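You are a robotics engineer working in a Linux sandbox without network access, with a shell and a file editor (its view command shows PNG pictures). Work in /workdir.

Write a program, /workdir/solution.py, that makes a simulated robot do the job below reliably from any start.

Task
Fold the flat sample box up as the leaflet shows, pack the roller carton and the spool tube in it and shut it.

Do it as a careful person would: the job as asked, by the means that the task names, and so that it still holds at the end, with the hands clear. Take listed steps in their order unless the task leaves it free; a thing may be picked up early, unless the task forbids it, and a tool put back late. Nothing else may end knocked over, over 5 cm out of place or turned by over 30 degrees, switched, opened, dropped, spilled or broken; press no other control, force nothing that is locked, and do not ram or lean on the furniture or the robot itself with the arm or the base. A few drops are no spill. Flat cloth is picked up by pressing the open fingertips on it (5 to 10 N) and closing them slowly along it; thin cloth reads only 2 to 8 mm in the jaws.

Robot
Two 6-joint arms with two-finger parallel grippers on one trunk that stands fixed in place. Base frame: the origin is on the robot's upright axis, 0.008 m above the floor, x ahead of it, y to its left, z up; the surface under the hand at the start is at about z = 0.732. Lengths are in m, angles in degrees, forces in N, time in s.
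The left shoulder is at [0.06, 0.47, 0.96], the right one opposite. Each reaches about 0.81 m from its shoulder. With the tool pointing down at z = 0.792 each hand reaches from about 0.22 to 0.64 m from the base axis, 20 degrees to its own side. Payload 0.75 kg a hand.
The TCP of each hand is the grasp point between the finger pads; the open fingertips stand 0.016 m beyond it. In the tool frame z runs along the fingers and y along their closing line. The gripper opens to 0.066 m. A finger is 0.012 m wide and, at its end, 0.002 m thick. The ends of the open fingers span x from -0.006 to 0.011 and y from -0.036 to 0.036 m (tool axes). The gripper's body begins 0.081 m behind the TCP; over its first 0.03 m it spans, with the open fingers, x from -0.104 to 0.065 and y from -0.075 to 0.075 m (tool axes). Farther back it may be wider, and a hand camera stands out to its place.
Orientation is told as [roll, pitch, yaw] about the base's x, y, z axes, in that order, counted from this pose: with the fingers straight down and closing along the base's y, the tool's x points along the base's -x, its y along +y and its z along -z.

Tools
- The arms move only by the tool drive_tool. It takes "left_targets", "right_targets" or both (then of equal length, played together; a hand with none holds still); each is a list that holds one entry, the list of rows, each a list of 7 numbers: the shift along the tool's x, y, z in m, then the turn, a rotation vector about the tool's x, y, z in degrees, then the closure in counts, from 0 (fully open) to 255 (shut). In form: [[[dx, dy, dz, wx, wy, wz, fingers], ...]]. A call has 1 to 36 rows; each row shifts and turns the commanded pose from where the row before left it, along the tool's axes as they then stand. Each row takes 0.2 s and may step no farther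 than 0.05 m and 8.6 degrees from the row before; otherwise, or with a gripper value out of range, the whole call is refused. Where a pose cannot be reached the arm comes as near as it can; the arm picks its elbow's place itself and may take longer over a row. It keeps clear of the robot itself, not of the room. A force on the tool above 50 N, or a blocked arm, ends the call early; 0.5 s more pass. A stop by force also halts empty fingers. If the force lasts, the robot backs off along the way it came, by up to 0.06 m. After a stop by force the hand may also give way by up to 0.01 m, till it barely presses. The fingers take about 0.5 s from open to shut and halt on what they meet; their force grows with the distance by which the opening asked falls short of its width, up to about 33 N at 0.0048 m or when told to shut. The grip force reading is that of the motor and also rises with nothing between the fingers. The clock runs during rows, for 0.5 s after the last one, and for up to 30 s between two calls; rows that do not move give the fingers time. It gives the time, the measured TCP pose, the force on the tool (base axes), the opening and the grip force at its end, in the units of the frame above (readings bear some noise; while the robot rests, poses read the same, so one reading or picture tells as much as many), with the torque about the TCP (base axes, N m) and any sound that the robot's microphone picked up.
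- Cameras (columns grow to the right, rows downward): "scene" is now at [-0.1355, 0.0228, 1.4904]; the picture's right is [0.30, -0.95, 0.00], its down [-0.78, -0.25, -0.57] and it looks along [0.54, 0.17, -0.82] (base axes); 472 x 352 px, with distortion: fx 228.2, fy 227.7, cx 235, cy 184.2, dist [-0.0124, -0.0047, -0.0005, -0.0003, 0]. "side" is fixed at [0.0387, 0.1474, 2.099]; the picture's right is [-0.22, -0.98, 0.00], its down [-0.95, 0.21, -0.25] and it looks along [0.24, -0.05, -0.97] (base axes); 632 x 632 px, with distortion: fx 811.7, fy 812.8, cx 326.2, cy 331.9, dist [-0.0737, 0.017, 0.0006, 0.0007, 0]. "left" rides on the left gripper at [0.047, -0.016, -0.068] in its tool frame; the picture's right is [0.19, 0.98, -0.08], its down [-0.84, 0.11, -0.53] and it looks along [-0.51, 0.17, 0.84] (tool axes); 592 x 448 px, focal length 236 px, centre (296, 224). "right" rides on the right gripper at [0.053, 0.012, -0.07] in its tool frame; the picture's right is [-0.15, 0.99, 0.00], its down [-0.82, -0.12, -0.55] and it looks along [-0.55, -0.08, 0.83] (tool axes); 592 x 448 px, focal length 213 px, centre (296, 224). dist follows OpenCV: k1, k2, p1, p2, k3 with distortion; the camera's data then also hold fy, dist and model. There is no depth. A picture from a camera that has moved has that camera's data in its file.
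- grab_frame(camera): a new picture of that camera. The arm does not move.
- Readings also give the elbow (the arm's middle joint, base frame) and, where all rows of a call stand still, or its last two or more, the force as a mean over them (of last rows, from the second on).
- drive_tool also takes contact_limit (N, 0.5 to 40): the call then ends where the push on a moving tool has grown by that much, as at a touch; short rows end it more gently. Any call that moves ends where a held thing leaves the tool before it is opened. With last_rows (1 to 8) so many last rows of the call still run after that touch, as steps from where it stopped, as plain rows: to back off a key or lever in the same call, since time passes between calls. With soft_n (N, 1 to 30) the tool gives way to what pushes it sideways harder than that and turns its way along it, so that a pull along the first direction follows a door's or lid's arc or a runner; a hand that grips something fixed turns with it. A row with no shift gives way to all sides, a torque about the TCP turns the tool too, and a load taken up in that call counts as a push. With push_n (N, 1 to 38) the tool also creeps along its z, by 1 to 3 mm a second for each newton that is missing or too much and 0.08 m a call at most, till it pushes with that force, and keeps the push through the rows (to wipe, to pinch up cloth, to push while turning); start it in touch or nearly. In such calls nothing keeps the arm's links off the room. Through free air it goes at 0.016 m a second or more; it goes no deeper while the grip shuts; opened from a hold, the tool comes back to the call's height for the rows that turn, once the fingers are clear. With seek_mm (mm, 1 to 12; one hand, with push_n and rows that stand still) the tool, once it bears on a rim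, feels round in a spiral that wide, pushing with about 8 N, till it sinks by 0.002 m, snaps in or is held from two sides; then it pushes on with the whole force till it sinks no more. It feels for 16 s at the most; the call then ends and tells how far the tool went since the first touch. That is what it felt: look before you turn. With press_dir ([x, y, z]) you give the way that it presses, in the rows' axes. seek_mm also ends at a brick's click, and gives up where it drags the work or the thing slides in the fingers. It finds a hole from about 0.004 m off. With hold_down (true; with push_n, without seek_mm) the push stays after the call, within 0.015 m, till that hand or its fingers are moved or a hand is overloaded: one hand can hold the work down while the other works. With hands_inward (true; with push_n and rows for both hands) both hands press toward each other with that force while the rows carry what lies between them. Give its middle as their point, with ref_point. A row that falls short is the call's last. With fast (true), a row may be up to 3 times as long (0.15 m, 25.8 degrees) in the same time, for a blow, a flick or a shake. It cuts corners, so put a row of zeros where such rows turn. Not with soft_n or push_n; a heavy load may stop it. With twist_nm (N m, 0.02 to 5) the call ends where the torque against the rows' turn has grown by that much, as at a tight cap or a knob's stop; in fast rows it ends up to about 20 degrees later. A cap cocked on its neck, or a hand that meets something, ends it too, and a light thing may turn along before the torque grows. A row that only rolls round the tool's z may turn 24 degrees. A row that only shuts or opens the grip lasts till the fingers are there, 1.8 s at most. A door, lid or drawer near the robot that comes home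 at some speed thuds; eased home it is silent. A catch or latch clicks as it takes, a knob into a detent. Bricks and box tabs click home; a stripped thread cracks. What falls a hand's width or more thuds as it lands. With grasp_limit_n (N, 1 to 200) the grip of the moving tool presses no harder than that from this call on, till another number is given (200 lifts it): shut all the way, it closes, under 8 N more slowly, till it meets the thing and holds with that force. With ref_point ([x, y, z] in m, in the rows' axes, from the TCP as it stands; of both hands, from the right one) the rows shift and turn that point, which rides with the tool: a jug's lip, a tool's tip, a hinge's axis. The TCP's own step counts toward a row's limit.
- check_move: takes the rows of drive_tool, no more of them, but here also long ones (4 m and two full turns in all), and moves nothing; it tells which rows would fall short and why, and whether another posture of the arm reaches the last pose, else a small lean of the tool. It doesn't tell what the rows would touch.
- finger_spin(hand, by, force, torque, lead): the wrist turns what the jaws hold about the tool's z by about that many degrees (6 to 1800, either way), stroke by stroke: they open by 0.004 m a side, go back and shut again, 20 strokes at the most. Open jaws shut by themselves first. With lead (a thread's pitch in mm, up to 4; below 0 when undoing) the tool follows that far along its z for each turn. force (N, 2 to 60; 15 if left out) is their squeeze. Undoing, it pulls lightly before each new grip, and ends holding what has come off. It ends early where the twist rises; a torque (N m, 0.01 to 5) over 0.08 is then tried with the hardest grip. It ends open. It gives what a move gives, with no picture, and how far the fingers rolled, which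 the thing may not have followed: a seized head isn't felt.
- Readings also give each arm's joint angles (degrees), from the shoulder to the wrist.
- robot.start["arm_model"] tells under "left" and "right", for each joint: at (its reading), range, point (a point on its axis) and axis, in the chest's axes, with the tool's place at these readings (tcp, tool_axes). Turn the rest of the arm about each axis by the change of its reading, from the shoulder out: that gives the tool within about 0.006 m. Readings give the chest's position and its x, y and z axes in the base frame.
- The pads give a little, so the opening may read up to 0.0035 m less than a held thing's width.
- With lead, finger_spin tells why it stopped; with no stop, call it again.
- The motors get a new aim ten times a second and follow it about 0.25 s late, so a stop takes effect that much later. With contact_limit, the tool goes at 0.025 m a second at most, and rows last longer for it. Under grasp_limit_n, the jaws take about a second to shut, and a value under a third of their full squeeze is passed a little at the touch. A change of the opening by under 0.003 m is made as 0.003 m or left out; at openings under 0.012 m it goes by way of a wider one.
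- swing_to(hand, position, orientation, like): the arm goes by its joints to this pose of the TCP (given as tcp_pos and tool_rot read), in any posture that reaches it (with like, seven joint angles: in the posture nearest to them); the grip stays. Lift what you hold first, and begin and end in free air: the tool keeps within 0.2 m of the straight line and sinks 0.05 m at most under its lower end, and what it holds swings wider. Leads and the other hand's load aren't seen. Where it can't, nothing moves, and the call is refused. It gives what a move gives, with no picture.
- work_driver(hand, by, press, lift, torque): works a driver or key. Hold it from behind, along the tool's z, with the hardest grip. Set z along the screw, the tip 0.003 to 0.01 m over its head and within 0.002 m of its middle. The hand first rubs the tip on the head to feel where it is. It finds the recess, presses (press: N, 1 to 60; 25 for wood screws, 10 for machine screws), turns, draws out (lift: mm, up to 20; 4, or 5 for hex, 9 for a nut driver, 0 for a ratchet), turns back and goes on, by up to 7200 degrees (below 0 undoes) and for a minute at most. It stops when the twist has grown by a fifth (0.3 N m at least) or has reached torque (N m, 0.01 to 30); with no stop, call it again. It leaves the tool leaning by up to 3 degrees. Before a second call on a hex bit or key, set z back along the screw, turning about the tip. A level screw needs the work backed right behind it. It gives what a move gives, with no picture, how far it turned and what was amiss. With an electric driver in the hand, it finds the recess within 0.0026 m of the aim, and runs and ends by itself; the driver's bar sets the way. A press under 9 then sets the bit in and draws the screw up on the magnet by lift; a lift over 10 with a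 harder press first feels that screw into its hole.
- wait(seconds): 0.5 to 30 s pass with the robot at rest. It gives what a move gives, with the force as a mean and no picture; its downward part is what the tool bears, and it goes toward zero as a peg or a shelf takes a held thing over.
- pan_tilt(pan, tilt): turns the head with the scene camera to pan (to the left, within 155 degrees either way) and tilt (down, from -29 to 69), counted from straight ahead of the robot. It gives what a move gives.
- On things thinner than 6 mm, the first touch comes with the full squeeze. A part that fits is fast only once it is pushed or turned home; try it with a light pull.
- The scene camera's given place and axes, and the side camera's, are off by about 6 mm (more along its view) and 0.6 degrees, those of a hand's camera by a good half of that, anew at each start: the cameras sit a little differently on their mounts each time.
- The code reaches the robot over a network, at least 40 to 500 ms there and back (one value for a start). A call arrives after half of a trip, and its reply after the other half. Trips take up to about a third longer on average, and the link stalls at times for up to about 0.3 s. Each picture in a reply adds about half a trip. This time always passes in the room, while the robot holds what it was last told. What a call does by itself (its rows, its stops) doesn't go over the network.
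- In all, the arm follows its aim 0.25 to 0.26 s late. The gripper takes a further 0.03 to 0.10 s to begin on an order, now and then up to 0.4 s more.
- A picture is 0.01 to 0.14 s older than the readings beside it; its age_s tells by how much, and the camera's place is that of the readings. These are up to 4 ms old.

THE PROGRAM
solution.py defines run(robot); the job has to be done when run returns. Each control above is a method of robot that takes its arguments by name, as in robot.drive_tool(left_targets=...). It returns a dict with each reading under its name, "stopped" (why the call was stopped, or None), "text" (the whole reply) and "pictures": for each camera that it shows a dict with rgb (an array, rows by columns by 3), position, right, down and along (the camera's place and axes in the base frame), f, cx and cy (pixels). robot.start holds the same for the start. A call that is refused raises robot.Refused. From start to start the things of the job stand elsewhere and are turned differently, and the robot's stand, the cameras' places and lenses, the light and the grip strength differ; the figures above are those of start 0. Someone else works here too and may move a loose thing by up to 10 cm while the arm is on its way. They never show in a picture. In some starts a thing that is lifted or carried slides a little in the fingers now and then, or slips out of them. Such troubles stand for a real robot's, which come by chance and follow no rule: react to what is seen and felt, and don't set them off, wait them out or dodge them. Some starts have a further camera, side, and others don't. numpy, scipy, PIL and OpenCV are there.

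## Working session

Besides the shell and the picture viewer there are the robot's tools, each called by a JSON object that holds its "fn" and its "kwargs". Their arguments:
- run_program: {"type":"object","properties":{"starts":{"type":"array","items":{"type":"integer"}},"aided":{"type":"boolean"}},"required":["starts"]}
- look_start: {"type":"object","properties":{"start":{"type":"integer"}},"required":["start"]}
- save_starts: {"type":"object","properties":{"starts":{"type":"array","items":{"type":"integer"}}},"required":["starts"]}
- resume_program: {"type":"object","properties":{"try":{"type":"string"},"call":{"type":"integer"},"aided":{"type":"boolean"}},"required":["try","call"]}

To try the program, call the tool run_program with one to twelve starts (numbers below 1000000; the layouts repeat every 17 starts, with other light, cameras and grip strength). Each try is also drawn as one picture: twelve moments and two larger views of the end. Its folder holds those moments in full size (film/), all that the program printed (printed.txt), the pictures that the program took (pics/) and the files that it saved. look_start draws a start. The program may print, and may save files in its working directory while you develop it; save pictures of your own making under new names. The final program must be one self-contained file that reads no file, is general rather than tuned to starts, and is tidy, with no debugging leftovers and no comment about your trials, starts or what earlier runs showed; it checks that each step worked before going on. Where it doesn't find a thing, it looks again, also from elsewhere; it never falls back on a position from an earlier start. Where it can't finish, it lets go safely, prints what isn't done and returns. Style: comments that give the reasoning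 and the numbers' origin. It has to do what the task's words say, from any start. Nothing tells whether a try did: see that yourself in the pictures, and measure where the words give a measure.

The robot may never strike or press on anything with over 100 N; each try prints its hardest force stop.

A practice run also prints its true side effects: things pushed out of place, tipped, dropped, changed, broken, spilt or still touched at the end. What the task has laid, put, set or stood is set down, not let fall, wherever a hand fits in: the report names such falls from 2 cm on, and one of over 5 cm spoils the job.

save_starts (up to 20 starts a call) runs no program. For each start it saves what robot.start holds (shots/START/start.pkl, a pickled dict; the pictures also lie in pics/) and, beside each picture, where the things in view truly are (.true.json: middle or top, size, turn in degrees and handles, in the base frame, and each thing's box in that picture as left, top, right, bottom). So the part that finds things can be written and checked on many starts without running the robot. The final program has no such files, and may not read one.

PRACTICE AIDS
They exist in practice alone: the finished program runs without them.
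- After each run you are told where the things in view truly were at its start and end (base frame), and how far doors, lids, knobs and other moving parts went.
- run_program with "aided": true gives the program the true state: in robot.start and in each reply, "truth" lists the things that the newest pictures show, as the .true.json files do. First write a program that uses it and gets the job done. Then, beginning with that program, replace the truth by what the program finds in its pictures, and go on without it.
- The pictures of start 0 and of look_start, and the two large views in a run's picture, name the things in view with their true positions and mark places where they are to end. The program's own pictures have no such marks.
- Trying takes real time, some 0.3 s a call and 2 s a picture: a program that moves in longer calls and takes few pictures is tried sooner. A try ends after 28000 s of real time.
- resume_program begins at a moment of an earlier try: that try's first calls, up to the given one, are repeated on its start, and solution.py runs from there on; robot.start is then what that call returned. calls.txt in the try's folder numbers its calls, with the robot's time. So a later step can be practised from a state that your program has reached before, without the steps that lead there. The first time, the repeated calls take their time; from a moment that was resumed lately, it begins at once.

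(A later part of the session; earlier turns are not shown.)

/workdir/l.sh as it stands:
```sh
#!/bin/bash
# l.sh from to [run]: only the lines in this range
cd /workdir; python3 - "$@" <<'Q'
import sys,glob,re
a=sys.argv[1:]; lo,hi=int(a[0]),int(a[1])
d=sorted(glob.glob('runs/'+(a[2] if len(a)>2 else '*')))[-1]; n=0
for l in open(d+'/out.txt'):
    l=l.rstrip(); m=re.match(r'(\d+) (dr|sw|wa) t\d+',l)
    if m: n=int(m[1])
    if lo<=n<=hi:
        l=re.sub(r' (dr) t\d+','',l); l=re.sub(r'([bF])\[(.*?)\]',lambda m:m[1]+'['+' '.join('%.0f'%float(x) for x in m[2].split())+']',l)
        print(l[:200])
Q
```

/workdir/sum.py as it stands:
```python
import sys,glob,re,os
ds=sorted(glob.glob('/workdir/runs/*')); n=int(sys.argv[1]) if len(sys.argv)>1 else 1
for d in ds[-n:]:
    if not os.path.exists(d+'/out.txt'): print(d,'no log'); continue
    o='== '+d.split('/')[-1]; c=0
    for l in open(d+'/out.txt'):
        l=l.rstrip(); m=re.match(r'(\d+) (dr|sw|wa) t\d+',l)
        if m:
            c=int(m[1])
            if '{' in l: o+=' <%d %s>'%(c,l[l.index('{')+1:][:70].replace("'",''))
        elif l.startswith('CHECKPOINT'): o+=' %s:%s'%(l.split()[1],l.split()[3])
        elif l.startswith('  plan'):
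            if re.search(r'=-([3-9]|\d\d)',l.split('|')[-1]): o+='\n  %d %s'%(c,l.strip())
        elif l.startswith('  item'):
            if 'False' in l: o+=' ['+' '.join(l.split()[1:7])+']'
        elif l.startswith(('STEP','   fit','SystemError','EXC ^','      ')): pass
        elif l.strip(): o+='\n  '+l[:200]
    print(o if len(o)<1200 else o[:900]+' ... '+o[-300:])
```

{"fn": "run_program", "kwargs": {"starts": [10,11,13,24,34,35,38,39], "aided": true}}

```text
start 10: the program ran to its end; ended at 1477 s after 518 calls; force stops 0; side effects: none; picture: runs/058_start10/film.png
truly, at the start (base frame, m): flat sample box middle [0.424, -0.06, 0.74], turned 171.0 degrees; roller carton middle [0.443, 0.253, 0.748], turned 38.0 degrees; flat sample box inside top [0.424, -0.062, 0.741], turned 171.0 degrees; spool tube middle [0.319, 0.177, 0.749], turned 81.0 degrees; flat sample box right side middle [0.314, -0.043, 0.74], turned to 0.0 degrees (shut 90.0, open 0.0); flat sample box right back ear middle [0.3, -0.14, 0.74], turned to 0.0 degrees (shut 90.0, open 0.0); flat sample box right front ear middle [0.33, 0.056, 0.74], turned to -0.0 degrees (shut 90.0, open 0.0); flat sample box back wall middle [0.409, -0.157, 0.74], turned to -0.0 degrees (shut 90.0, open 0.0); flat sample box right lid wing middle [0.295, -0.237, 0.74], turned to 0.0 degrees (shut 90.0, open 0.0); flat sample box front wall middle [0.439, 0.037, 0.74], turned to -0.0 degrees (shut 90.0, open 0.0); flat sample box wall top middle [0.443, 0.064, 0.74], turned to -0.0 degrees (shut 90.0, open 0.0); flat sample box lid middle [0.395, -0.249, 0.74], turned to 0.0 degrees (shut 90.0, open 0.0); flat sample box inner wall middle [0.447, 0.091, 0.74], turned to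 0.0 degrees (shut 90.0, open 0.0); flat sample box left side middle [0.533, -0.077, 0.74], turned to 0.0 degrees (shut 90.0, open 0.0); flat sample box left back ear middle [0.518, -0.173, 0.74], turned to 0.0 degrees (shut 90.0, open 0.0); flat sample box left front ear middle [0.548, 0.022, 0.74], turned to -0.0 degrees (shut 90.0, open 0.0)
truly, at the end (base frame, m): flat sample box middle [0.362, 0.008, 0.74], turned 161.0 degrees; roller carton middle [0.365, 0.018, 0.751], turned 160.0 degrees; spool tube middle [0.349, -0.026, 0.752], turned -20.0 degrees; flat sample box back wall middle [0.337, -0.063, 0.764], turned to 87.7 degrees (shut 90.0, open 0.0); flat sample box left back ear middle [0.394, -0.079, 0.764], turned to 89.4 degrees (shut 90.0, open 0.0); flat sample box lid middle [0.36, 0.001, 0.785], turned to 95.0 degrees (shut 90.0, open 0.0); flat sample box right lid wing middle [0.282, 0.031, 0.766], turned to 87.8 degrees (shut 90.0, open 0.0); flat sample box right side middle [0.28, 0.037, 0.764], turned to 89.7 degrees (shut 90.0, open 0.0); flat sample box right front ear middle [0.331, 0.094, 0.764], turned to 89.6 degrees (shut 90.0, open 0.0); flat sample box left lid wing middle [0.438, -0.024, 0.766], turned to 87.8 degrees (shut 90.0, open 0.0); flat sample box wall top middle [0.386, 0.075, 0.788], turned to 91.1 degrees (shut 90.0, open 0.0); flat sample box left side middle [0.444, -0.021, 0.764], turned to 89.7 degrees (shut 90.0, open 0.0); flat sample box front wall middle [0.387, 0.078, 0.764], turned to 89.4 degrees (shut 90.0, open 0.0)
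truly, parts that move: flat sample box right side turns from 90 (shut) to 0 (open) degrees: 0 at the start, 0 to 128.5 on the way, 89.7 at the end; flat sample box right back ear turns from 90 (shut) to 0 (open) degrees: 0 at the start, 0 to 144.8 on the way, 90 at the end; flat sample box right front ear turns from 90 (shut) to 0 (open) degrees: -0 at the start, -0 to 130 on the way, 89.6 at the end; flat sample box back wall turns from 90 (shut) to 0 (open) degrees: -0 at the start, -1.2 to 90.5 on the way, 87.7 at the end; flat sample box right lid wing turns from 90 (shut) to 0 (open) degrees: 0 at the start, 0 to 131.7 on the way, 87.8 at the end; flat sample box front wall turns from 90 (shut) to 0 (open) degrees: -0 at the start, -1.7 to 90.8 on the way, 89.4 at the end; flat sample box wall top turns from 90 (shut) to 0 (open) degrees: -0 at the start, -0.1 to 97.5 on the way, 91.1 at the end; flat sample box lid turns from 90 (shut) to 0 (open) degrees: 0 at the start, -0.3 to 95 on the way, 95 at the end
DONE

start 11: the program ran to its end; ended at 1211 s after 492 calls; force stops 0; side effects: none; picture: runs/058_start11/film.png
truly, at the start (base frame, m): flat sample box middle [0.424, -0.187, 0.741], turned 178.0 degrees; roller carton middle [0.559, 0.043, 0.75], turned -113.0 degrees; flat sample box inside top [0.424, -0.188, 0.743], turned 178.0 degrees; spool tube middle [0.341, 0.074, 0.751], turned -58.0 degrees; flat sample box back wall middle [0.42, -0.285, 0.741], turned to -0.0 degrees (shut 90.0, open 0.0); flat sample box left back ear middle [0.531, -0.288, 0.741], turned to 0.0 degrees (shut 90.0, open 0.0); leaflet middle [0.676, -0.291, 0.873], turned -101.0 degrees; flat sample box left side middle [0.535, -0.191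, 0.741], turned to 0.0 degrees (shut 90.0, open 0.0); flat sample box lid middle [0.417, -0.378, 0.741], turned to 0.0 degrees (shut 90.0, open 0.0); flat sample box left lid wing middle [0.517, -0.385, 0.741], turned to 0.0 degrees (shut 90.0, open 0.0); flat sample box right back ear middle [0.31, -0.28, 0.741], turned to 0.0 degrees (shut 90.0, open 0.0); flat sample box right side middle [0.314, -0.182, 0.741], turned to 0.0 degrees (shut 90.0, open 0.0); flat sample box right lid wing middle [0.317, -0.377, 0.741], turned to 0.0 degrees (shut 90.0, open 0.0); flat sample box front wall middle [0.428, -0.088, 0.741], turned to -0.0 degrees (shut 90.0, open 0.0); flat sample box lid flap middle [0.413, -0.466, 0.741], turned to 0.0 degrees (shut 90.0, open 0.0); flat sample box left front ear middle [0.539, -0.091, 0.741], turned to -0.0 degrees (shut 90.0, open 0.0)
truly, at the end (base frame, m): flat sample box middle [0.363, 0.007, 0.741], turned 162.0 degrees; roller carton middle [0.363, 0.019, 0.753], turned -17.0 degrees; flat sample box inside top [0.362, 0.005, 0.743], turned 162.0 degrees; spool tube middle [0.348, -0.028, 0.754], turned -17.0 degrees; flat sample box right back ear middle [0.284, -0.043, 0.766], turned to 89.5 degrees (shut 90.0, open 0.0); flat sample box back wall middle [0.34, -0.064, 0.766], turned to 89.4 degrees (shut 90.0, open 0.0); flat sample box left back ear middle [0.398, -0.079, 0.766], turned to 89.5 degrees (shut 90.0, open 0.0); flat sample box lid middle [0.361, 0.001, 0.788], turned to 91.5 degrees (shut 90.0, open 0.0); flat sample box right lid wing middle [0.283, 0.029, 0.77], turned to 87.7 degrees (shut 90.0, open 0.0); flat sample box right side middle [0.28, 0.033, 0.766], turned to 89.5 degrees (shut 90.0, open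 0.0); flat sample box right front ear middle [0.329, 0.092, 0.766], turned to 89.6 degrees (shut 90.0, open 0.0); flat sample box left lid wing middle [0.441, -0.021, 0.77], turned to 87.7 degrees (shut 90.0, open 0.0); flat sample box left side middle [0.446, -0.019, 0.766], turned to 89.2 degrees (shut 90.0, open 0.0); flat sample box wall top middle [0.384, 0.074, 0.789], turned to 90.6 degrees (shut 90.0, open 0.0)
truly, parts that move: flat sample box back wall turns from 90 (shut) to 0 (open) degrees: -0 at the start, -1.3 to 90.5 on the way, 89.4 at the end; flat sample box left back ear turns from 90 (shut) to 0 (open) degrees: 0 at the start, 0 to 144.5 on the way, 89.5 at the end; flat sample box left side turns from 90 (shut) to 0 (open) degrees: 0 at the start, 0 to 129.8 on the way, 89.2 at the end; flat sample box lid turns from 90 (shut) to 0 (open) degrees: 0 at the start, -0.3 to 91.5 on the way, 91.5 at the end; flat sample box left lid wing turns from 90 (shut) to 0 (open) degrees: 0 at the start, 0 to 124.8 on the way, 87.7 at the end; flat sample box right back ear turns from 90 (shut) to 0 (open) degrees: 0 at the start, 0 to 144.7 on the way, 89.5 at the end; flat sample box right side turns from 90 (shut) to 0 (open) degrees: 0 at the start, 0 to 116.9 on the way, 89.5 at the end; flat sample box right lid wing turns from 90 (shut) to 0 (open) degrees: 0 at the start, 0 to 124.4 on the way, 87.7 at the end
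DONE

start 13: the program ran to its end; ended at 971 s after 409 calls; force stops 0; side effects: sample box is still touched; picture: runs/058_start13/film.png
truly, at the start (base frame, m): flat sample box middle [0.42, -0.037, 0.735], turned 148.0 degrees; roller carton middle [0.435, 0.181, 0.744], turned 43.0 degrees; flat sample box inside top [0.419, -0.038, 0.737], turned 148.0 degrees; spool tube middle [0.6, 0.228, 0.745], turned 26.0 degrees; flat sample box back wall middle [0.367, -0.12, 0.735], turned to -0.0 degrees (shut 90.0, open 0.0); flat sample box right back ear middle [0.274, -0.061, 0.735], turned to 0.0 degrees (shut 90.0, open 0.0); flat sample box lid middle [0.318, -0.199, 0.735], turned to 0.0 degrees (shut 90.0, open 0.0); flat sample box right lid wing middle [0.231, -0.148, 0.735], turned to 0.0 degrees (shut 90.0, open 0.0); flat sample box right side middle [0.326, 0.022, 0.735], turned to 0.0 degrees (shut 90.0, open 0.0); flat sample box left back ear middle [0.461, -0.178, 0.735], turned to 0.0 degrees (shut 90.0, open 0.0); flat sample box left lid wing middle [0.401, -0.254, 0.735], turned to 0.0 degrees (shut 90.0, open 0.0); flat sample box right front ear middle [0.379, 0.107, 0.735], turned to -0.0 degrees (shut 90.0, open 0.0); flat sample box lid flap middle [0.271, -0.274, 0.735], turned to 0.0 degrees (shut 90.0, open 0.0); flat sample box left side middle [0.513, -0.095, 0.735], turned to 0.0 degrees (shut 90.0, open 0.0); flat sample box inner wall middle [0.501, 0.093, 0.735], turned to 0.0 degrees (shut 90.0, open 0.0); flat sample box front wall middle [0.472, 0.047, 0.735], turned to -0.0 degrees (shut 90.0, open 0.0)
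truly, at the end (base frame, m): flat sample box middle [0.42, -0.029, 0.735], turned -158.0 degrees; roller carton middle [0.434, 0.322, 0.744], turned 0.0 degrees; flat sample box inside top [0.42, -0.031, 0.737], turned -158.0 degrees; spool tube middle [0.6, 0.228, 0.745], turned 26.0 degrees; flat sample box inner wall middle [0.395, 0.033, 0.759], turned to 88.3 degrees (shut 90.0, open 0.0); flat sample box front wall middle [0.392, 0.04, 0.759], turned to 89.4 degrees (shut 90.0, open 0.0); flat sample box wall top middle [0.393, 0.037, 0.783], turned to 90.8 degrees (shut 90.0, open 0.0); flat sample box right front ear middle [0.34, 0.015, 0.759], turned to 89.6 degrees (shut 90.0, open 0.0); flat sample box left front ear middle [0.446, 0.058, 0.759], turned to 89.6 degrees (shut 90.0, open 0.0); flat sample box right side middle [0.339, -0.061, 0.759], turned to 89.8 degrees (shut 90.0, open 0.0); flat sample box left side middle [0.5, 0.003, 0.759], turned to 90.0 degrees (shut 90.0, open 0.0); flat sample box right lid wing middle [0.387, -0.217, 0.816], turned to 0.3 degrees (shut 90.0, open 0.0); flat sample box right back ear middle [0.391, -0.119, 0.759], turned to 86.3 degrees (shut 90.0, open 0.0); flat sample box back wall middle [0.454, -0.114, 0.752], turned to 43.7 degrees (shut 90.0, open 0.0); flat sample box left back ear middle [0.502, -0.074, 0.759], turned to 86.4 degrees (shut 90.0, open 0.0); flat sample box lid flap middle [0.504, -0.239, 0.873], turned to 1.4 degrees (shut 90.0, open 0.0)
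truly, parts that move: flat sample box back wall turns from 90 (shut) to 0 (open) degrees: -0 at the start, -1.2 to 90.5 on the way, 43.7 at the end; flat sample box right back ear turns from 90 (shut) to 0 (open) degrees: 0 at the start, 0 to 145 on the way, 86.3 at the end; flat sample box lid turns from 90 (shut) to 0 (open) degrees: 0 at the start, -2.1 to 14.7 on the way, -2 at the end; flat sample box right lid wing turns from 90 (shut) to 0 (open) degrees: 0 at the start, 0 to 0.3 on the way, 0.3 at the end; flat sample box right side turns from 90 (shut) to 0 (open) degrees: 0 at the start, 0 to 127.5 on the way, 89.8 at the end; flat sample box left back ear turns from 90 (shut) to 0 (open) degrees: 0 at the start, 0 to 144.4 on the way, 86.4 at the end; flat sample box left lid wing turns from 90 (shut) to 0 (open) degrees: 0 at the start, -1.4 to 124.7 on the way, 72.7 at the end; flat sample box right front ear turns from 90 (shut) to 0 (open) degrees: -0 at the start, -0 to 130.5 on the way, 89.6 at the end
EXC

start 24: the program ran to its end; ended at 1220 s after 476 calls; force stops 0; side effects: none; picture: runs/058_start24/film.png
truly, at the start (base frame, m): flat sample box middle [0.478, -0.097, 0.737], turned 176.0 degrees; roller carton middle [0.63, 0.241, 0.746], turned -93.0 degrees; flat sample box inside top [0.478, -0.099, 0.739], turned 176.0 degrees; spool tube middle [0.461, 0.215, 0.747], turned -34.0 degrees; flat sample box right side middle [0.368, -0.09, 0.737], turned to 0.0 degrees (shut 90.0, open 0.0); flat sample box right back ear middle [0.362, -0.187, 0.737], turned to 0.0 degrees (shut 90.0, open 0.0); flat sample box right front ear middle [0.375, 0.01, 0.737], turned to -0.0 degrees (shut 90.0, open 0.0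); flat sample box back wall middle [0.472, -0.195, 0.737], turned to -0.0 degrees (shut 90.0, open 0.0); flat sample box right lid wing middle [0.365, -0.284, 0.737], turned to 0.0 degrees (shut 90.0, open 0.0); flat sample box front wall middle [0.485, 0.001, 0.737], turned to -0.0 degrees (shut 90.0, open 0.0); flat sample box wall top middle [0.487, 0.028, 0.737], turned to -0.0 degrees (shut 90.0, open 0.0); flat sample box lid middle [0.465, -0.288, 0.737], turned to 0.0 degrees (shut 90.0, open 0.0); flat sample box inner wall middle [0.489, 0.055, 0.737], turned to 0.0 degrees (shut 90.0, open 0.0); flat sample box left side middle [0.589, -0.105, 0.737], turned to 0.0 degrees (shut 90.0, open 0.0); flat sample box left back ear middle [0.582, -0.202, 0.737], turned to 0.0 degrees (shut 90.0, open 0.0); flat sample box left front ear middle [0.596, -0.005, 0.737], turned to -0.0 degrees (shut 90.0, open 0.0)
truly, at the end (base frame, m): flat sample box middle [0.362, 0.017, 0.737], turned 163.0 degrees; roller carton middle [0.367, 0.033, 0.749], turned -17.0 degrees; flat sample box inside top [0.362, 0.015, 0.739], turned 163.0 degrees; spool tube middle [0.351, -0.016, 0.75], turned -17.0 degrees; flat sample box right back ear middle [0.284, -0.033, 0.761], turned to 89.9 degrees (shut 90.0, open 0.0); flat sample box back wall middle [0.34, -0.054, 0.761], turned to 90.4 degrees (shut 90.0, open 0.0); flat sample box left back ear middle [0.398, -0.068, 0.761], turned to 89.9 degrees (shut 90.0, open 0.0); flat sample box lid middle [0.361, 0.013, 0.785], turned to 89.7 degrees (shut 90.0, open 0.0); flat sample box right lid wing middle [0.283, 0.04, 0.767], turned to 87.7 degrees (shut 90.0, open 0.0); flat sample box right side middle [0.279, 0.043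, 0.761], turned to 89.2 degrees (shut 90.0, open 0.0); flat sample box right front ear middle [0.328, 0.102, 0.762], turned to 89.6 degrees (shut 90.0, open 0.0); flat sample box left lid wing middle [0.441, -0.009, 0.767], turned to 87.7 degrees (shut 90.0, open 0.0); flat sample box wall top middle [0.383, 0.085, 0.785], turned to 89.7 degrees (shut 90.0, open 0.0); flat sample box left side middle [0.445, -0.009, 0.761], turned to 89.2 degrees (shut 90.0, open 0.0)
truly, parts that move: flat sample box right side turns from 90 (shut) to 0 (open) degrees: 0 at the start, 0 to 118.1 on the way, 89.2 at the end; flat sample box right back ear turns from 90 (shut) to 0 (open) degrees: 0 at the start, 0 to 144.8 on the way, 89.9 at the end; flat sample box right front ear turns from 90 (shut) to 0 (open) degrees: -0 at the start, -0 to 129.5 on the way, 89.6 at the end; flat sample box back wall turns from 90 (shut) to 0 (open) degrees: -0 at the start, -1.2 to 90.6 on the way, 90.4 at the end; flat sample box right lid wing turns from 90 (shut) to 0 (open) degrees: 0 at the start, 0 to 125 on the way, 87.7 at the end; flat sample box front wall turns from 90 (shut) to 0 (open) degrees: -0 at the start, -0.3 to 91.3 on the way, 89.4 at the end; flat sample box wall top turns from 90 (shut) to 0 (open) degrees: -0 at the start, -0.1 to 97.8 on the way, 89.7 at the end; flat sample box lid turns from 90 (shut) to 0 (open) degrees: 0 at the start, -0.4 to 89.7 on the way, 89.7 at the end
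DONE

start 34: the program ran to its end; ended at 1283 s after 520 calls; force stops 0; side effects: none; picture: runs/058_start34/film.png
truly, at the start (base frame, m): flat sample box middle [0.333, 0.059, 0.734], turned 159.0 degrees; roller carton middle [0.438, 0.299, 0.742], turned -99.0 degrees; flat sample box inside top [0.332, 0.057, 0.735], turned 159.0 degrees; spool tube middle [0.359, 0.321, 0.743], turned -82.0 degrees; flat sample box inner wall middle [0.387, 0.201, 0.734], turned to 0.0 degrees (shut 90.0, open 0.0); flat sample box back wall middle [0.298, -0.033, 0.734], turned to -0.0 degrees (shut 90.0, open 0.0); flat sample box right front ear middle [0.265, 0.191, 0.734], turned to -0.0 degrees (shut 90.0, open 0.0); flat sample box wall top middle [0.377, 0.176, 0.734], turned to -0.0 degrees (shut 90.0, open 0.0); flat sample box right back ear middle [0.195, 0.006, 0.734], turned to 0.0 degrees (shut 90.0, open 0.0); flat sample box lid middle [0.265, -0.12, 0.734], turned to 0.0 degrees (shut 90.0, open 0.0); flat sample box front wall middle [0.367, 0.151, 0.734], turned to -0.0 degrees (shut 90.0, open 0.0); flat sample box left back ear middle [0.402, -0.072, 0.734], turned to 0.0 degrees (shut 90.0, open 0.0); flat sample box right side middle [0.229, 0.098, 0.734], turned to 0.0 degrees (shut 90.0, open 0.0); flat sample box right lid wing middle [0.17, -0.088, 0.734], turned to 0.0 degrees (shut 90.0, open 0.0); flat sample box left side middle [0.436, 0.02, 0.734], turned to 0.0 degrees (shut 90.0, open 0.0); flat sample box left lid wing middle [0.358, -0.159, 0.734], turned to 0.0 degrees (shut 90.0, open 0.0)
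truly, at the end (base frame, m): flat sample box middle [0.355, 0.019, 0.734], turned 163.0 degrees; roller carton middle [0.357, 0.033, 0.745], turned -17.0 degrees; flat sample box inside top [0.354, 0.017, 0.735], turned 163.0 degrees; spool tube middle [0.342, -0.018, 0.746], turned -17.0 degrees; flat sample box right back ear middle [0.277, -0.031, 0.758], turned to 89.5 degrees (shut 90.0, open 0.0); flat sample box back wall middle [0.333, -0.052, 0.758], turned to 88.5 degrees (shut 90.0, open 0.0); flat sample box left back ear middle [0.391, -0.066, 0.758], turned to 89.5 degrees (shut 90.0, open 0.0); flat sample box lid middle [0.353, 0.013, 0.782], turned to 91.6 degrees (shut 90.0, open 0.0); flat sample box right lid wing middle [0.275, 0.04, 0.763], turned to 87.7 degrees (shut 90.0, open 0.0); flat sample box right side middle [0.272, 0.045, 0.758], turned to 89.2 degrees (shut 90.0, open 0.0); flat sample box right front ear middle [0.321, 0.104, 0.758], turned to 89.6 degrees (shut 90.0, open 0.0); flat sample box left lid wing middle [0.433, -0.009, 0.763], turned to 87.7 degrees (shut 90.0, open 0.0); flat sample box wall top middle [0.376, 0.087, 0.782], turned to 89.9 degrees (shut 90.0, open 0.0); flat sample box left side middle [0.438, -0.007, 0.758], turned to 89.5 degrees (shut 90.0, open 0.0)
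truly, parts that move: flat sample box inner wall turns from 90 (shut) to 0 (open) degrees: 0 at the start, 0 to 111.9 on the way, 89.3 at the end; flat sample box back wall turns from 90 (shut) to 0 (open) degrees: -0 at the start, -1.2 to 90.6 on the way, 88.5 at the end; flat sample box right front ear turns from 90 (shut) to 0 (open) degrees: -0 at the start, -0 to 129.8 on the way, 89.6 at the end; flat sample box wall top turns from 90 (shut) to 0 (open) degrees: -0 at the start, -0.1 to 97.8 on the way, 89.9 at the end; flat sample box right back ear turns from 90 (shut) to 0 (open) degrees: 0 at the start, 0 to 144.6 on the way, 89.5 at the end; flat sample box lid turns from 90 (shut) to 0 (open) degrees: 0 at the start, -0.5 to 91.6 on the way, 91.6 at the end; flat sample box front wall turns from 90 (shut) to 0 (open) degrees: -0 at the start, -1.8 to 91.3 on the way, 89.4 at the end; flat sample box left back ear turns from 90 (shut) to 0 (open) degrees: 0 at the start, -0.4 to 145 on the way, 89.5 at the end
DONE

start 35: the program ran to its end; ended at 1428 s after 516 calls; force stops 0; side effects: sample box lid is still touched; sample box flap is still touched; sample box left dust is still touched; picture: runs/058_start35/film.png
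truly, at the start (base frame, m): flat sample box middle [0.312, -0.116, 0.746], turned 158.0 degrees; roller carton middle [0.377, 0.145, 0.754], turned 40.0 degrees; flat sample box inside top [0.311, -0.117, 0.747], turned 158.0 degrees; spool tube middle [0.547, 0.207, 0.755], turned 34.0 degrees; flat sample box inner wall middle [0.368, 0.026, 0.746], turned to 0.0 degrees (shut 90.0, open 0.0); flat sample box right side middle [0.209, -0.075, 0.746], turned to 0.0 degrees (shut 90.0, open 0.0); flat sample box front wall middle [0.348, -0.024, 0.746], turned to -0.0 degrees (shut 90.0, open 0.0); flat sample box wall top middle [0.358, 0.001, 0.746], turned to -0.0 degrees (shut 90.0, open 0.0); flat sample box right front ear middle [0.246, 0.018, 0.746], turned to -0.0 degrees (shut 90.0, open 0.0); flat sample box back wall middle [0.276, -0.207, 0.746], turned to -0.0 degrees (shut 90.0, open 0.0); flat sample box right back ear middle [0.173, -0.166, 0.746], turned to 0.0 degrees (shut 90.0, open 0.0); flat sample box left side middle [0.415, -0.156, 0.746], turned to 0.0 degrees (shut 90.0, open 0.0); flat sample box left front ear middle [0.452, -0.063, 0.746], turned to -0.0 degrees (shut 90.0, open 0.0); flat sample box left back ear middle [0.379, -0.247, 0.746], turned to 0.0 degrees (shut 90.0, open 0.0); flat sample box lid middle [0.242, -0.293, 0.746], turned to 0.0 degrees (shut 90.0, open 0.0); flat sample box right lid wing middle [0.147, -0.259, 0.746], turned to 0.0 degrees (shut 90.0, open 0.0)
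truly, at the end (base frame, m): flat sample box middle [0.361, 0.061, 0.746], turned 178.0 degrees; roller carton middle [0.362, 0.069, 0.757], turned -4.0 degrees; flat sample box inside top [0.361, 0.059, 0.747], turned 178.0 degrees; spool tube middle [0.357, 0.018, 0.758], turned -3.0 degrees; flat sample box left lid wing middle [0.445, -0.041, 0.864], turned to 73.2 degrees (shut 90.0, open 0.0); flat sample box lid middle [0.358, -0.054, 0.856], turned to 5.9 degrees (shut 90.0, open 0.0); flat sample box lid flap middle [0.357, -0.065, 0.938], turned to 49.3 degrees (shut 90.0, open 0.0); flat sample box right lid wing middle [0.271, -0.036, 0.864], turned to 72.3 degrees (shut 90.0, open 0.0); flat sample box left back ear middle [0.418, -0.013, 0.77], turned to 88.2 degrees (shut 90.0, open 0.0); flat sample box back wall middle [0.358, -0.023, 0.768], turned to 66.2 degrees (shut 90.0, open 0.0); flat sample box right back ear middle [0.299, -0.009, 0.77], turned to 87.8 degrees (shut 90.0, open 0.0); flat sample box left side middle [0.447, 0.058, 0.77], turned to 90.3 degrees (shut 90.0, open 0.0); flat sample box right side middle [0.274, 0.063, 0.77], turned to 89.3 degrees (shut 90.0, open 0.0); flat sample box wall top middle [0.363, 0.132, 0.794], turned to 91.2 degrees (shut 90.0, open 0.0); flat sample box left front ear middle [0.42, 0.13, 0.77], turned to 89.6 degrees (shut 90.0, open 0.0); flat sample box inner wall middle [0.363, 0.128, 0.77], turned to 87.9 degrees (shut 90.0, open 0.0)
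truly, parts that move: flat sample box inner wall turns from 90 (shut) to 0 (open) degrees: 0 at the start, 0 to 116.6 on the way, 87.9 at the end; flat sample box right side turns from 90 (shut) to 0 (open) degrees: 0 at the start, 0 to 129.1 on the way, 89.3 at the end; flat sample box front wall turns from 90 (shut) to 0 (open) degrees: -0 at the start, -1.2 to 90.7 on the way, 89.4 at the end; flat sample box wall top turns from 90 (shut) to 0 (open) degrees: -0 at the start, -0.1 to 97.3 on the way, 91.2 at the end; flat sample box right front ear turns from 90 (shut) to 0 (open) degrees: -0 at the start, -0 to 129.9 on the way, 89.6 at the end; flat sample box back wall turns from 90 (shut) to 0 (open) degrees: -0 at the start, -1.9 to 90.5 on the way, 66.2 at the end; flat sample box right back ear turns from 90 (shut) to 0 (open) degrees: 0 at the start, 0 to 144.7 on the way, 87.8 at the end; flat sample box left side turns from 90 (shut) to 0 (open) degrees: 0 at the start, 0 to 130.9 on the way, 90.3 at the end
EXC

start 38: the program ran to its end; ended at 1142 s after 462 calls; force stops 0; side effects: none; picture: runs/058_start38/film.png
truly, at the start (base frame, m): flat sample box middle [0.46, -0.128, 0.734], turned 157.0 degrees; roller carton middle [0.532, 0.201, 0.743], turned -63.0 degrees; flat sample box inside top [0.46, -0.129, 0.736], turned 157.0 degrees; spool tube middle [0.36, 0.198, 0.744], turned -43.0 degrees; flat sample box right side middle [0.359, -0.084, 0.734], turned to 0.0 degrees (shut 90.0, open 0.0); flat sample box right back ear middle [0.32, -0.173, 0.734], turned to 0.0 degrees (shut 90.0, open 0.0); flat sample box back wall middle [0.421, -0.218, 0.734], turned to -0.0 degrees (shut 90.0, open 0.0);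 flat sample box right front ear middle [0.399, 0.008, 0.734], turned to -0.0 degrees (shut 90.0, open 0.0); flat sample box right lid wing middle [0.291, -0.266, 0.734], turned to 0.0 degrees (shut 90.0, open 0.0); flat sample box front wall middle [0.499, -0.038, 0.734], turned to -0.0 degrees (shut 90.0, open 0.0); flat sample box lid middle [0.384, -0.303, 0.734], turned to 0.0 degrees (shut 90.0, open 0.0); flat sample box wall top middle [0.51, -0.012, 0.734], turned to -0.0 degrees (shut 90.0, open 0.0); flat sample box inner wall middle [0.521, 0.012, 0.734], turned to 0.0 degrees (shut 90.0, open 0.0); flat sample box left side middle [0.562, -0.172, 0.734], turned to 0.0 degrees (shut 90.0, open 0.0); flat sample box left back ear middle [0.523, -0.261, 0.734], turned to 0.0 degrees (shut 90.0, open 0.0); flat sample box lid flap middle [0.349, -0.384, 0.734], turned to 0.0 degrees (shut 90.0, open 0.0)
truly, at the end (base frame, m): flat sample box middle [0.367, 0.017, 0.734], turned 160.0 degrees; roller carton middle [0.365, 0.029, 0.746], turned 160.0 degrees; flat sample box inside top [0.366, 0.015, 0.736], turned 160.0 degrees; spool tube middle [0.352, -0.022, 0.747], turned -20.0 degrees; flat sample box right back ear middle [0.286, -0.029, 0.759], turned to 89.6 degrees (shut 90.0, open 0.0); flat sample box back wall middle [0.341, -0.053, 0.759], turned to 90.0 degrees (shut 90.0, open 0.0); flat sample box left back ear middle [0.398, -0.07, 0.758], turned to 89.6 degrees (shut 90.0, open 0.0); flat sample box lid middle [0.365, 0.012, 0.779], turned to 92.7 degrees (shut 90.0, open 0.0); flat sample box right lid wing middle [0.288, 0.043, 0.761], turned to 87.8 degrees (shut 90.0, open 0.0); flat sample box right front ear middle [0.338, 0.103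, 0.759], turned to 89.6 degrees (shut 90.0, open 0.0); flat sample box right side middle [0.286, 0.047, 0.759], turned to 89.5 degrees (shut 90.0, open 0.0); flat sample box left lid wing middle [0.443, -0.015, 0.761], turned to 87.8 degrees (shut 90.0, open 0.0); flat sample box wall top middle [0.391, 0.083, 0.782], turned to 91.1 degrees (shut 90.0, open 0.0); flat sample box left side middle [0.448, -0.013, 0.759], turned to 89.9 degrees (shut 90.0, open 0.0)
truly, parts that move: flat sample box right side turns from 90 (shut) to 0 (open) degrees: 0 at the start, 0 to 128.1 on the way, 89.5 at the end; flat sample box right back ear turns from 90 (shut) to 0 (open) degrees: 0 at the start, 0 to 144.2 on the way, 89.6 at the end; flat sample box back wall turns from 90 (shut) to 0 (open) degrees: -0 at the start, -1.4 to 90.6 on the way, 90 at the end; flat sample box right front ear turns from 90 (shut) to 0 (open) degrees: -0 at the start, -0 to 129 on the way, 89.6 at the end; flat sample box right lid wing turns from 90 (shut) to 0 (open) degrees: 0 at the start, -0.1 to 124.9 on the way, 87.8 at the end; flat sample box front wall turns from 90 (shut) to 0 (open) degrees: -0 at the start, -0.8 to 91.2 on the way, 89.4 at the end; flat sample box lid turns from 90 (shut) to 0 (open) degrees: 0 at the start, -0.3 to 92.7 on the way, 92.7 at the end; flat sample box wall top turns from 90 (shut) to 0 (open) degrees: -0 at the start, -0.1 to 97.7 on the way, 91.1 at the end
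DONE

start 39: the program ran to its end; ended at 1307 s after 494 calls; force stops 0; side effects: none; picture: runs/058_start39/film.png
truly, at the start (base frame, m): flat sample box middle [0.332, -0.153, 0.734], turned 119.0 degrees; roller carton middle [0.582, 0.022, 0.743], turned 58.0 degrees; flat sample box inside top [0.331, -0.154, 0.736], turned 119.0 degrees; spool tube middle [0.365, 0.123, 0.744], turned -128.0 degrees; flat sample box back wall middle [0.246, -0.2, 0.734], turned to -0.0 degrees (shut 90.0, open 0.0); flat sample box left side middle [0.385, -0.25, 0.734], turned to 0.0 degrees (shut 90.0, open 0.0); flat sample box right side middle [0.279, -0.056, 0.734], turned to 0.0 degrees (shut 90.0, open 0.0); flat sample box front wall middle [0.418, -0.105, 0.734], turned to -0.0 degrees (shut 90.0, open 0.0); flat sample box left back ear middle [0.3, -0.297, 0.734], turned to 0.0 degrees (shut 90.0, open 0.0); flat sample box right back ear middle [0.193, -0.103, 0.734], turned to 0.0 degrees (shut 90.0, open 0.0); flat sample box wall top middle [0.442, -0.092, 0.734], turned to -0.0 degrees (shut 90.0, open 0.0); leaflet middle [0.507, -0.358, 0.866], turned -133.0 degrees; flat sample box left front ear middle [0.473, -0.202, 0.734], turned to -0.0 degrees (shut 90.0, open 0.0); flat sample box lid middle [0.164, -0.245, 0.734], turned to 0.0 degrees (shut 90.0, open 0.0); flat sample box right front ear middle [0.366, -0.008, 0.734], turned to -0.0 degrees (shut 90.0, open 0.0); flat sample box inner wall middle [0.466, -0.079, 0.734], turned to 0.0 degrees (shut 90.0, open 0.0)
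truly, at the end (base frame, m): flat sample box middle [0.363, 0.015, 0.734], turned 163.0 degrees; roller carton middle [0.363, 0.028, 0.746], turned -15.0 degrees; flat sample box inside top [0.362, 0.013, 0.736], turned 163.0 degrees; spool tube middle [0.346, -0.02, 0.747], turned -17.0 degrees; leaflet middle [0.508, -0.36, 0.866], turned -133.0 degrees; flat sample box right back ear middle [0.285, -0.035, 0.759], turned to 90.0 degrees (shut 90.0, open 0.0); flat sample box back wall middle [0.341, -0.056, 0.759], turned to 90.5 degrees (shut 90.0, open 0.0); flat sample box left back ear middle [0.399, -0.07, 0.759], turned to 90.0 degrees (shut 90.0, open 0.0); flat sample box lid middle [0.361, 0.01, 0.782], turned to 89.9 degrees (shut 90.0, open 0.0); flat sample box right lid wing middle [0.283, 0.037, 0.764], turned to 87.7 degrees (shut 90.0, open 0.0); flat sample box right side middle [0.28, 0.04, 0.759], turned to 89.4 degrees (shut 90.0, open 0.0); flat sample box right front ear middle [0.328, 0.099, 0.759], turned to 89.6 degrees (shut 90.0, open 0.0); flat sample box left lid wing middle [0.441, -0.011, 0.764], turned to 87.7 degrees (shut 90.0, open 0.0); flat sample box wall top middle [0.383, 0.083, 0.782], turned to 89.9 degrees (shut 90.0, open 0.0); flat sample box left side middle [0.446, -0.01, 0.759], turned to 89.2 degrees (shut 90.0, open 0.0)
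truly, parts that move: flat sample box back wall turns from 90 (shut) to 0 (open) degrees: -0 at the start, -2 to 90.6 on the way, 90.5 at the end; flat sample box left side turns from 90 (shut) to 0 (open) degrees: 0 at the start, 0 to 127.9 on the way, 89.2 at the end; flat sample box right side turns from 90 (shut) to 0 (open) degrees: 0 at the start, 0 to 127.8 on the way, 89.4 at the end; flat sample box front wall turns from 90 (shut) to 0 (open) degrees: -0 at the start, -0.7 to 90.8 on the way, 89.4 at the end; flat sample box left back ear turns from 90 (shut) to 0 (open) degrees: 0 at the start, -1.5 to 145.4 on the way, 90 at the end; flat sample box right back ear turns from 90 (shut) to 0 (open) degrees: 0 at the start, 0 to 144.5 on the way, 90 at the end; flat sample box wall top turns from 90 (shut) to 0 (open) degrees: -0 at the start, -0.1 to 97.9 on the way, 89.9 at the end; flat sample box left front ear turns from 90 (shut) to 0 (open) degrees: -0 at the start, -0.1 to 129.2 on the way, 89.6 at the end
DONE
```

```bash
cd /workdir; rm -rf src_058; cp -r src src_058; python3 sum.py 8 | grep -v "^  [0-9]* plan take a side right 1 side+ -1 -20 -20 | other hand=-5 0s$"; python3 t33.py 058 | cut -d'|' -f1,4,5
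```

```text
== 058_start10 1:19 2:44 3:132 4:191 5:224 6:252
  252 plan take a side right 1 side+ -1 -20 -20 | other hand=-5 0s 7:272 <289 heard: click, click}> 8:300 9:326 10:398 11:413 12:428
  MISHAP 450 the box is not where it was @ shut>tuck_flap>look 13:512
  DONE 1 back=88 lid=95 flap=85 wing+=88 wing-=88 top=91 inner=88
== 058_start11 1:18
  29 plan carry the roller carton right (1, -45, -10, -22) 45 0 | reach=-47 wrist=9 2s 2:55 3:160 4:220 5:253 6:281
  281 plan take a side right 1 side+ -1 -20 -30 | other hand=7 card=-3 0s 7:301 <319 heard: click, click}> 8:330 9:356 10:410 11:425 12:440 13:486
  DONE 0 back=89 lid=92 flap=89 wing+=88 wing-=88 top=91 inner=88
== 058_start13 1:18 2:31 3:134 4:211 5:245 6:273
  273 plan take a side right 1 side+ -1 -20 -20 | other hand=-5 0s 7:293 <310 heard: click, click}> 8:321 9:347
  MISHAP 379 the box is not where it was @ fold_wings>bend_wing>bend>look
  MISHAP 394 the box is not where it was @ fold_wings>bend_wing>bend>look
  MISHAP 409 the box is not where it was @ fold_wings>bend_wing>bend>look
== 058_start24 1:18 2:31 3:110 4:192 5:226 6:254
  254 plan take a side right 1 side+ -1 -20 -20 | other hand=-5 0s 7:274 <292 heard: click, click}> 8:303 9:329 10:401 11:416 12:431 13:470
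  DONE 0 back=90 lid=90 flap=90 wing+=88 wing-=88 top=90 inner=89
== 058_start34 1:18 2:44 3:166 4:228 5:261 6:289
  289 plan take a side right 1 side+ -1 -20 -20 | other hand=-5 0s 7:309 <326 heard: click, click}> 8:337 9:363 10:446 11:461 12:476 13:514
  DONE 0 back=88 lid=92 flap=88 wing+=88 wing-=88 top=90 inner=89
== 058_start35 1:18 2:43 3:118 4:177 5:209 6:237
  237 plan take a side right 1 side+ -1 -20 -20 | other hand=-5 0s 7:257 <275 heard: click, click}> 8:286 9:312 10:393 11:408 12:423
  MISHAP 440 the box is not where it was @ shut>tuck_wings>look <441 left hand out of reach, approached as far as the arm can: row 7 (ro>
  MISHAP 478 the box is not where it was @ shut>tuck_wings>look
  MISHAP 516 the box is not where it was @ shut>tuck_wings>look
== 058_start38 1:18 2:31 3:104 4:183 5:217 6:245
  245 plan take a side right 1 side+ -1 -20 -20 | other hand=-5 0s 7:265 <283 heard: click, click}> 8:295 9:321 10:389 11:404 12:419 13:456
  DONE 0 back=90 lid=93 flap=88 wing+=88 wing-=88 top=91 inner=88
== 058_start39 1:18 2:31 3:106 4:166 5:219 6:248
  248 plan take a side right 1 side+ -1 -20 -20 | other hand=-5 0s 7:268 <286 heard: click, click}> 8:298 9:324 10:416 11:432 12:448 13:488
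  DONE 0 back=90 lid=90 flap=90 wing+=88 wing-=88 top=90 inner=89
058.10 73 R 40 side- 1 -25 0 | F 12 11 26 28 31 | w 61 57 57 7 12
058.10 89 R 40 side- 1 -25 0 | F 12 12 30 26 30 | w 61 56 56 12 16
058.10 105 R 40 side- 1 -25 -10 | F 15 15 25 28 30 | w 58 48 48 29 33
058.10 149 R 40 side+ -1 50 0 | F 16 4 18 32 32 | w 61 59 59 6 11
058.10 165 R 40 side+ -1 25 10 | F 11 2 18 30 33 | w 60 56 55 22 27
058.11 84 R 40 side- 1 0 0 | F 7 7 20 29 31 | w 61 58 58 7 12
058.11 100 R 40 side- 1 0 0 | F 8 6 21 28 33 | w 61 57 57 7 12
058.11 116 R 40 side- 1 0 0 | F 9 7 22 24 32 | w 60 57 57 15 20
058.11 132 R 40 side- 1 0 0 | F 14 8 21 28 34 | w 57 50 45 32 37
058.11 178 R 40 side+ -1 25 0 | F 11 2 15 31 36 | w 60 57 56 7 12
058.11 194 R 40 side+ -1 0 0 | F 13 2 15 31 35 | w 60 54 53 23 28
058.13 60 R 40 side- 1 -25 0 | F 12 10 15 31 32 | w 61 57 57 6 10
058.13 76 R 40 side- 1 -25 0 | F 12 8 16 30 35 | w 61 56 56 6 10
058.13 92 R 40 side- 1 -25 0 | F 9 10 16 30 35 | w 62 56 56 8 12
058.13 108 R 40 side- 1 0 -10 | F 13 10 14 30 38 | w 59 51 50 24 28
058.13 151 R 40 side+ -1 50 0 | F 8 1 14 32 38 | w 61 59 59 7 11
058.13 167 R 40 side+ -1 50 0 | F 10 2 15 32 38 | w 60 58 57 12 16
058.13 183 R 40 side+ -1 0 10 | F 16 2 15 32 39 | w 57 51 51 28 32
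058.24 60 R 40 side- -1 -50 0 | F 12 13 25 28 29 | w 61 57 57 7 12
058.24 80 R 40 side- -1 -25 -10 | F 8 9 26 26 30 | w 57 48 48 27 31
058.24 146 R 40 side+ -1 50 0 | F 8 1 16 30 28 | w 60 58 58 7 12
058.24 164 R 40 side+ -1 25 10 | F 10 1 14 31 28 | w 57 53 52 28 33
058.34 74 R 40 side+ -1 50 0 | F 12 5 15 31 30 | w 60 57 57 6 10
058.34 90 R 40 side+ -1 50 0 | F 11 6 15 33 35 | w 61 57 57 10 13
058.34 108 R 40 side+ -1 25 10 | F 11 4 16 31 34 | w 60 51 50 25 29
058.34 124 R 40 side+ -1 25 10 | F 12 5 17 30 35 | w 60 46 45 39 43
058.34 140 R 40 side+ -1 25 10 | F 15 5 16 30 36 | w 58 45 44 39 43
058.34 183 L 40 side- -1 50 0 | F 9 9 24 28 33 | w 61 56 56 7 11
058.34 200 L 40 side- 1 25 10 | F 12 14 24 27 35 | w 59 50 45 24 28
058.35 72 R 40 side+ -1 0 0 | F 12 4 17 32 30 | w 61 54 54 6 10
058.35 90 R 40 side+ -1 0 0 | F 9 3 16 32 33 | w 60 52 52 24 28
058.35 135 L 40 side- -1 50 0 | F 9 9 23 29 31 | w 61 57 56 7 11
058.35 151 L 40 side- -1 25 10 | F 10 12 25 28 30 | w 58 49 48 25 30
058.38 60 R 40 side- 1 0 0 | F 14 10 24 28 31 | w 61 58 58 6 11
058.38 78 R 40 side- 1 -25 0 | F 17 11 26 29 30 | w 57 46 46 30 33
058.38 122 R 40 side+ -1 50 0 | F 6 2 17 32 33 | w 61 59 59 7 12
058.38 141 R 40 side+ -1 0 10 | F 8 2 17 32 29 | w 58 52 52 27 31
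058.38 157 R 40 side+ -1 25 0 | F 12 2 16 31 31 | w 56 42 42 42 46
058.39 60 R 40 side- 1 0 0 | F 11 3 12 29 31 | w 60 56 56 6 11
058.39 78 R 40 side- 1 0 0 | F 14 2 14 30 34 | w 57 51 50 26 31
058.39 124 R 40 side+ -1 0 0 | F 10 9 16 30 29 | w 61 58 58 7 11
058.39 140 R 40 side+ -1 0 0 | F 8 5 14 28 33 | w 58 53 52 28 33
```

```bash
cd /workdir; ./l.sh 372 380 058_start13 | cut -c1-190 | tail -22; echo; ./l.sh 430 441 058_start35 | cut -c1-190; echo; ./l.sh 436 451 058_start10 | cut -c1-200
```

```text
374 L b[1 20 66] e[1.3 -2.6 4.4] F[-1 4 1] w41.2
   fit left 0.74 [1.9 -1.6 -1.2] 0.0
376 L b[2 8 3] e[1.6 0.9 -0.6] F[-2 6 19] w41.2
  plan bend the wing- right 1 (-106, -228, 55) {} |  0s
377 R b[-128 -215 127] e[-2.0 -0.7 0.9] F[0 -0 1] w30.2
   fit right 0.58 [1.9 -1.4 -1.2] -0.6
   fit scene 0.56 [1.2 0.4 -1.2] 0.2
MISHAP 379 the box is not where it was @ fold_wings>bend_wing>bend>look
380 L b[1 25 71] e[0.8 0.1 0.1] F[2 -6 -2] w65.0

430 L b[-85 24 37] e[1.8 1.1 1.3] F[0 -2 13] w1.8
  plan raise the lid right 1 55 | card=11 0s
431 R b[78 -204 108] e[0.1 -1.1 -1.4] F[-2 -1 2] w65.8
   fit left 0.84 [2.2 5.3 -0.3] 0.0
   fit right 0.78 [2.2 3.5 -0.3] 0.1
434 R b[70 -48 137] e[-1.0 -2.4 0.7] F[-2 -4 1] w65.8  be+=90 be-=90 lid=10
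435 L b[-87 72 88] e[1.5 -1.3 2.5] F[2 -2 -3] w23.7 box [365 38 746] -7 t0 back=73
  plan reach the near wing left -1 15 | card=8 0s
436 L b[-116 17 204] e[0.5 -1.6 2.5] F[-2 3 -2] w63.0
437 L b[-82 -70 183] e[-1.8 -1.4 2.7] F[-3 4 -0] w66.0 box [362 62 746] -2 t0 back=65 lid=6
   fit left 0.02 [-5.2 -64.6 -0.3] -15.3 back=85(65) lid=22(6)
   fit right 0.11 [-5.8 -64.3 -0.4] -15.2 back=85(65) lid=22(6)
   fit scene 0.10 [-3.0 -63.4 -0.3] -16.0 back=83(65) lid=20(6)
MISHAP 440 the box is not where it was @ shut>tuck_wings>look
441 L b[-87 -76 220] e[5.6 6.8 -27.3] F[2 -2 -0] w66.0  flap=45 {'left hand out of reach, approached as far as the arm can': 'row 7 (row 7: the arm is stretched; short by 0.004 m and 0.0 deg

438 R b[70 -46 136] e[-1.0 -0.6 -0.1] F[-2 -3 2] w65.9  be+=90 be-=90 lid=12
439 L b[-89 74 85] e[-2.5 -0.5 -0.2] F[4 -2 -2] w23.8 box [363 6 740] -13 t0 back=85 lid=9
  plan reach the near wing left -1 15 | card=8 0s
440 L b[-121 25 196] e[-2.9 1.3 -0.0] F[-4 3 -1] w62.2
441 L b[-81 -66 180] e[-1.1 1.8 -0.1] F[-5 7 -2] w65.3
   fit left 0.13 [-7.9 -7.4 0.9] -5.8 fe+=85(90) lid=18(9)
   fit right 0.17 [-8.0 -7.4 0.9] -5.7 fe+=86(90) lid=17(9)
   fit scene 0.62 [-7.2 -1.1 0.8] -4.7 fe+=85(90) lid=17(9)
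445 L b[-50 18 93] e[4.2 5.4 1.7] F[-1 -0 3] w55.7 R b[47 14 86] e[-6.0 0.6 -2.7] F[-0 -5 2] w56.6 box [356 34 740] -12 t0 back=90 lid=43 wing+=95 wing-=132
446 L b[-69 19 81] e[-2.2 2.5 -2.4] F[-3 2 1] w64.0 R b[62 16 76] e[-4.3 -1.0 -6.6] F[3 4 -3] w63.8 box [383 93 740] -18 t0 back=74 lid=28 wing+=73 wing-=76
447 L b[-91 9 127] e[-2.1 0.5 -0.3] F[1 0 -2] w64.0  back=71
  plan tuck the flap in left -1 -15 | wrist=13 0s
448 L b[-6 42 126] e[-2.6 0.1 0.9] F[0 -0 2] w64.0 box [436 117 740] -34 t0 back=57 be+=87 be-=87 lid=21 wing+=78
   fit left 0.03 [-80.1 -112.9 0.8] 17.2 back=88(57) fe+=85(90) lid=65(21) wing+=87(78) wing-=87(76)
   fit scene 0.00 [-79.8 -110.5 0.8] 15.8 back=89(57) fe+=85(90) lid=64(21) wing+=87(78) wing-=87(76)
MISHAP 450 the box is not where it was @ shut>tuck_flap>look
451 L b[-24 35 190] e[-2.7 2.6 -2.3] F[1 -0 -2] w64.0
```

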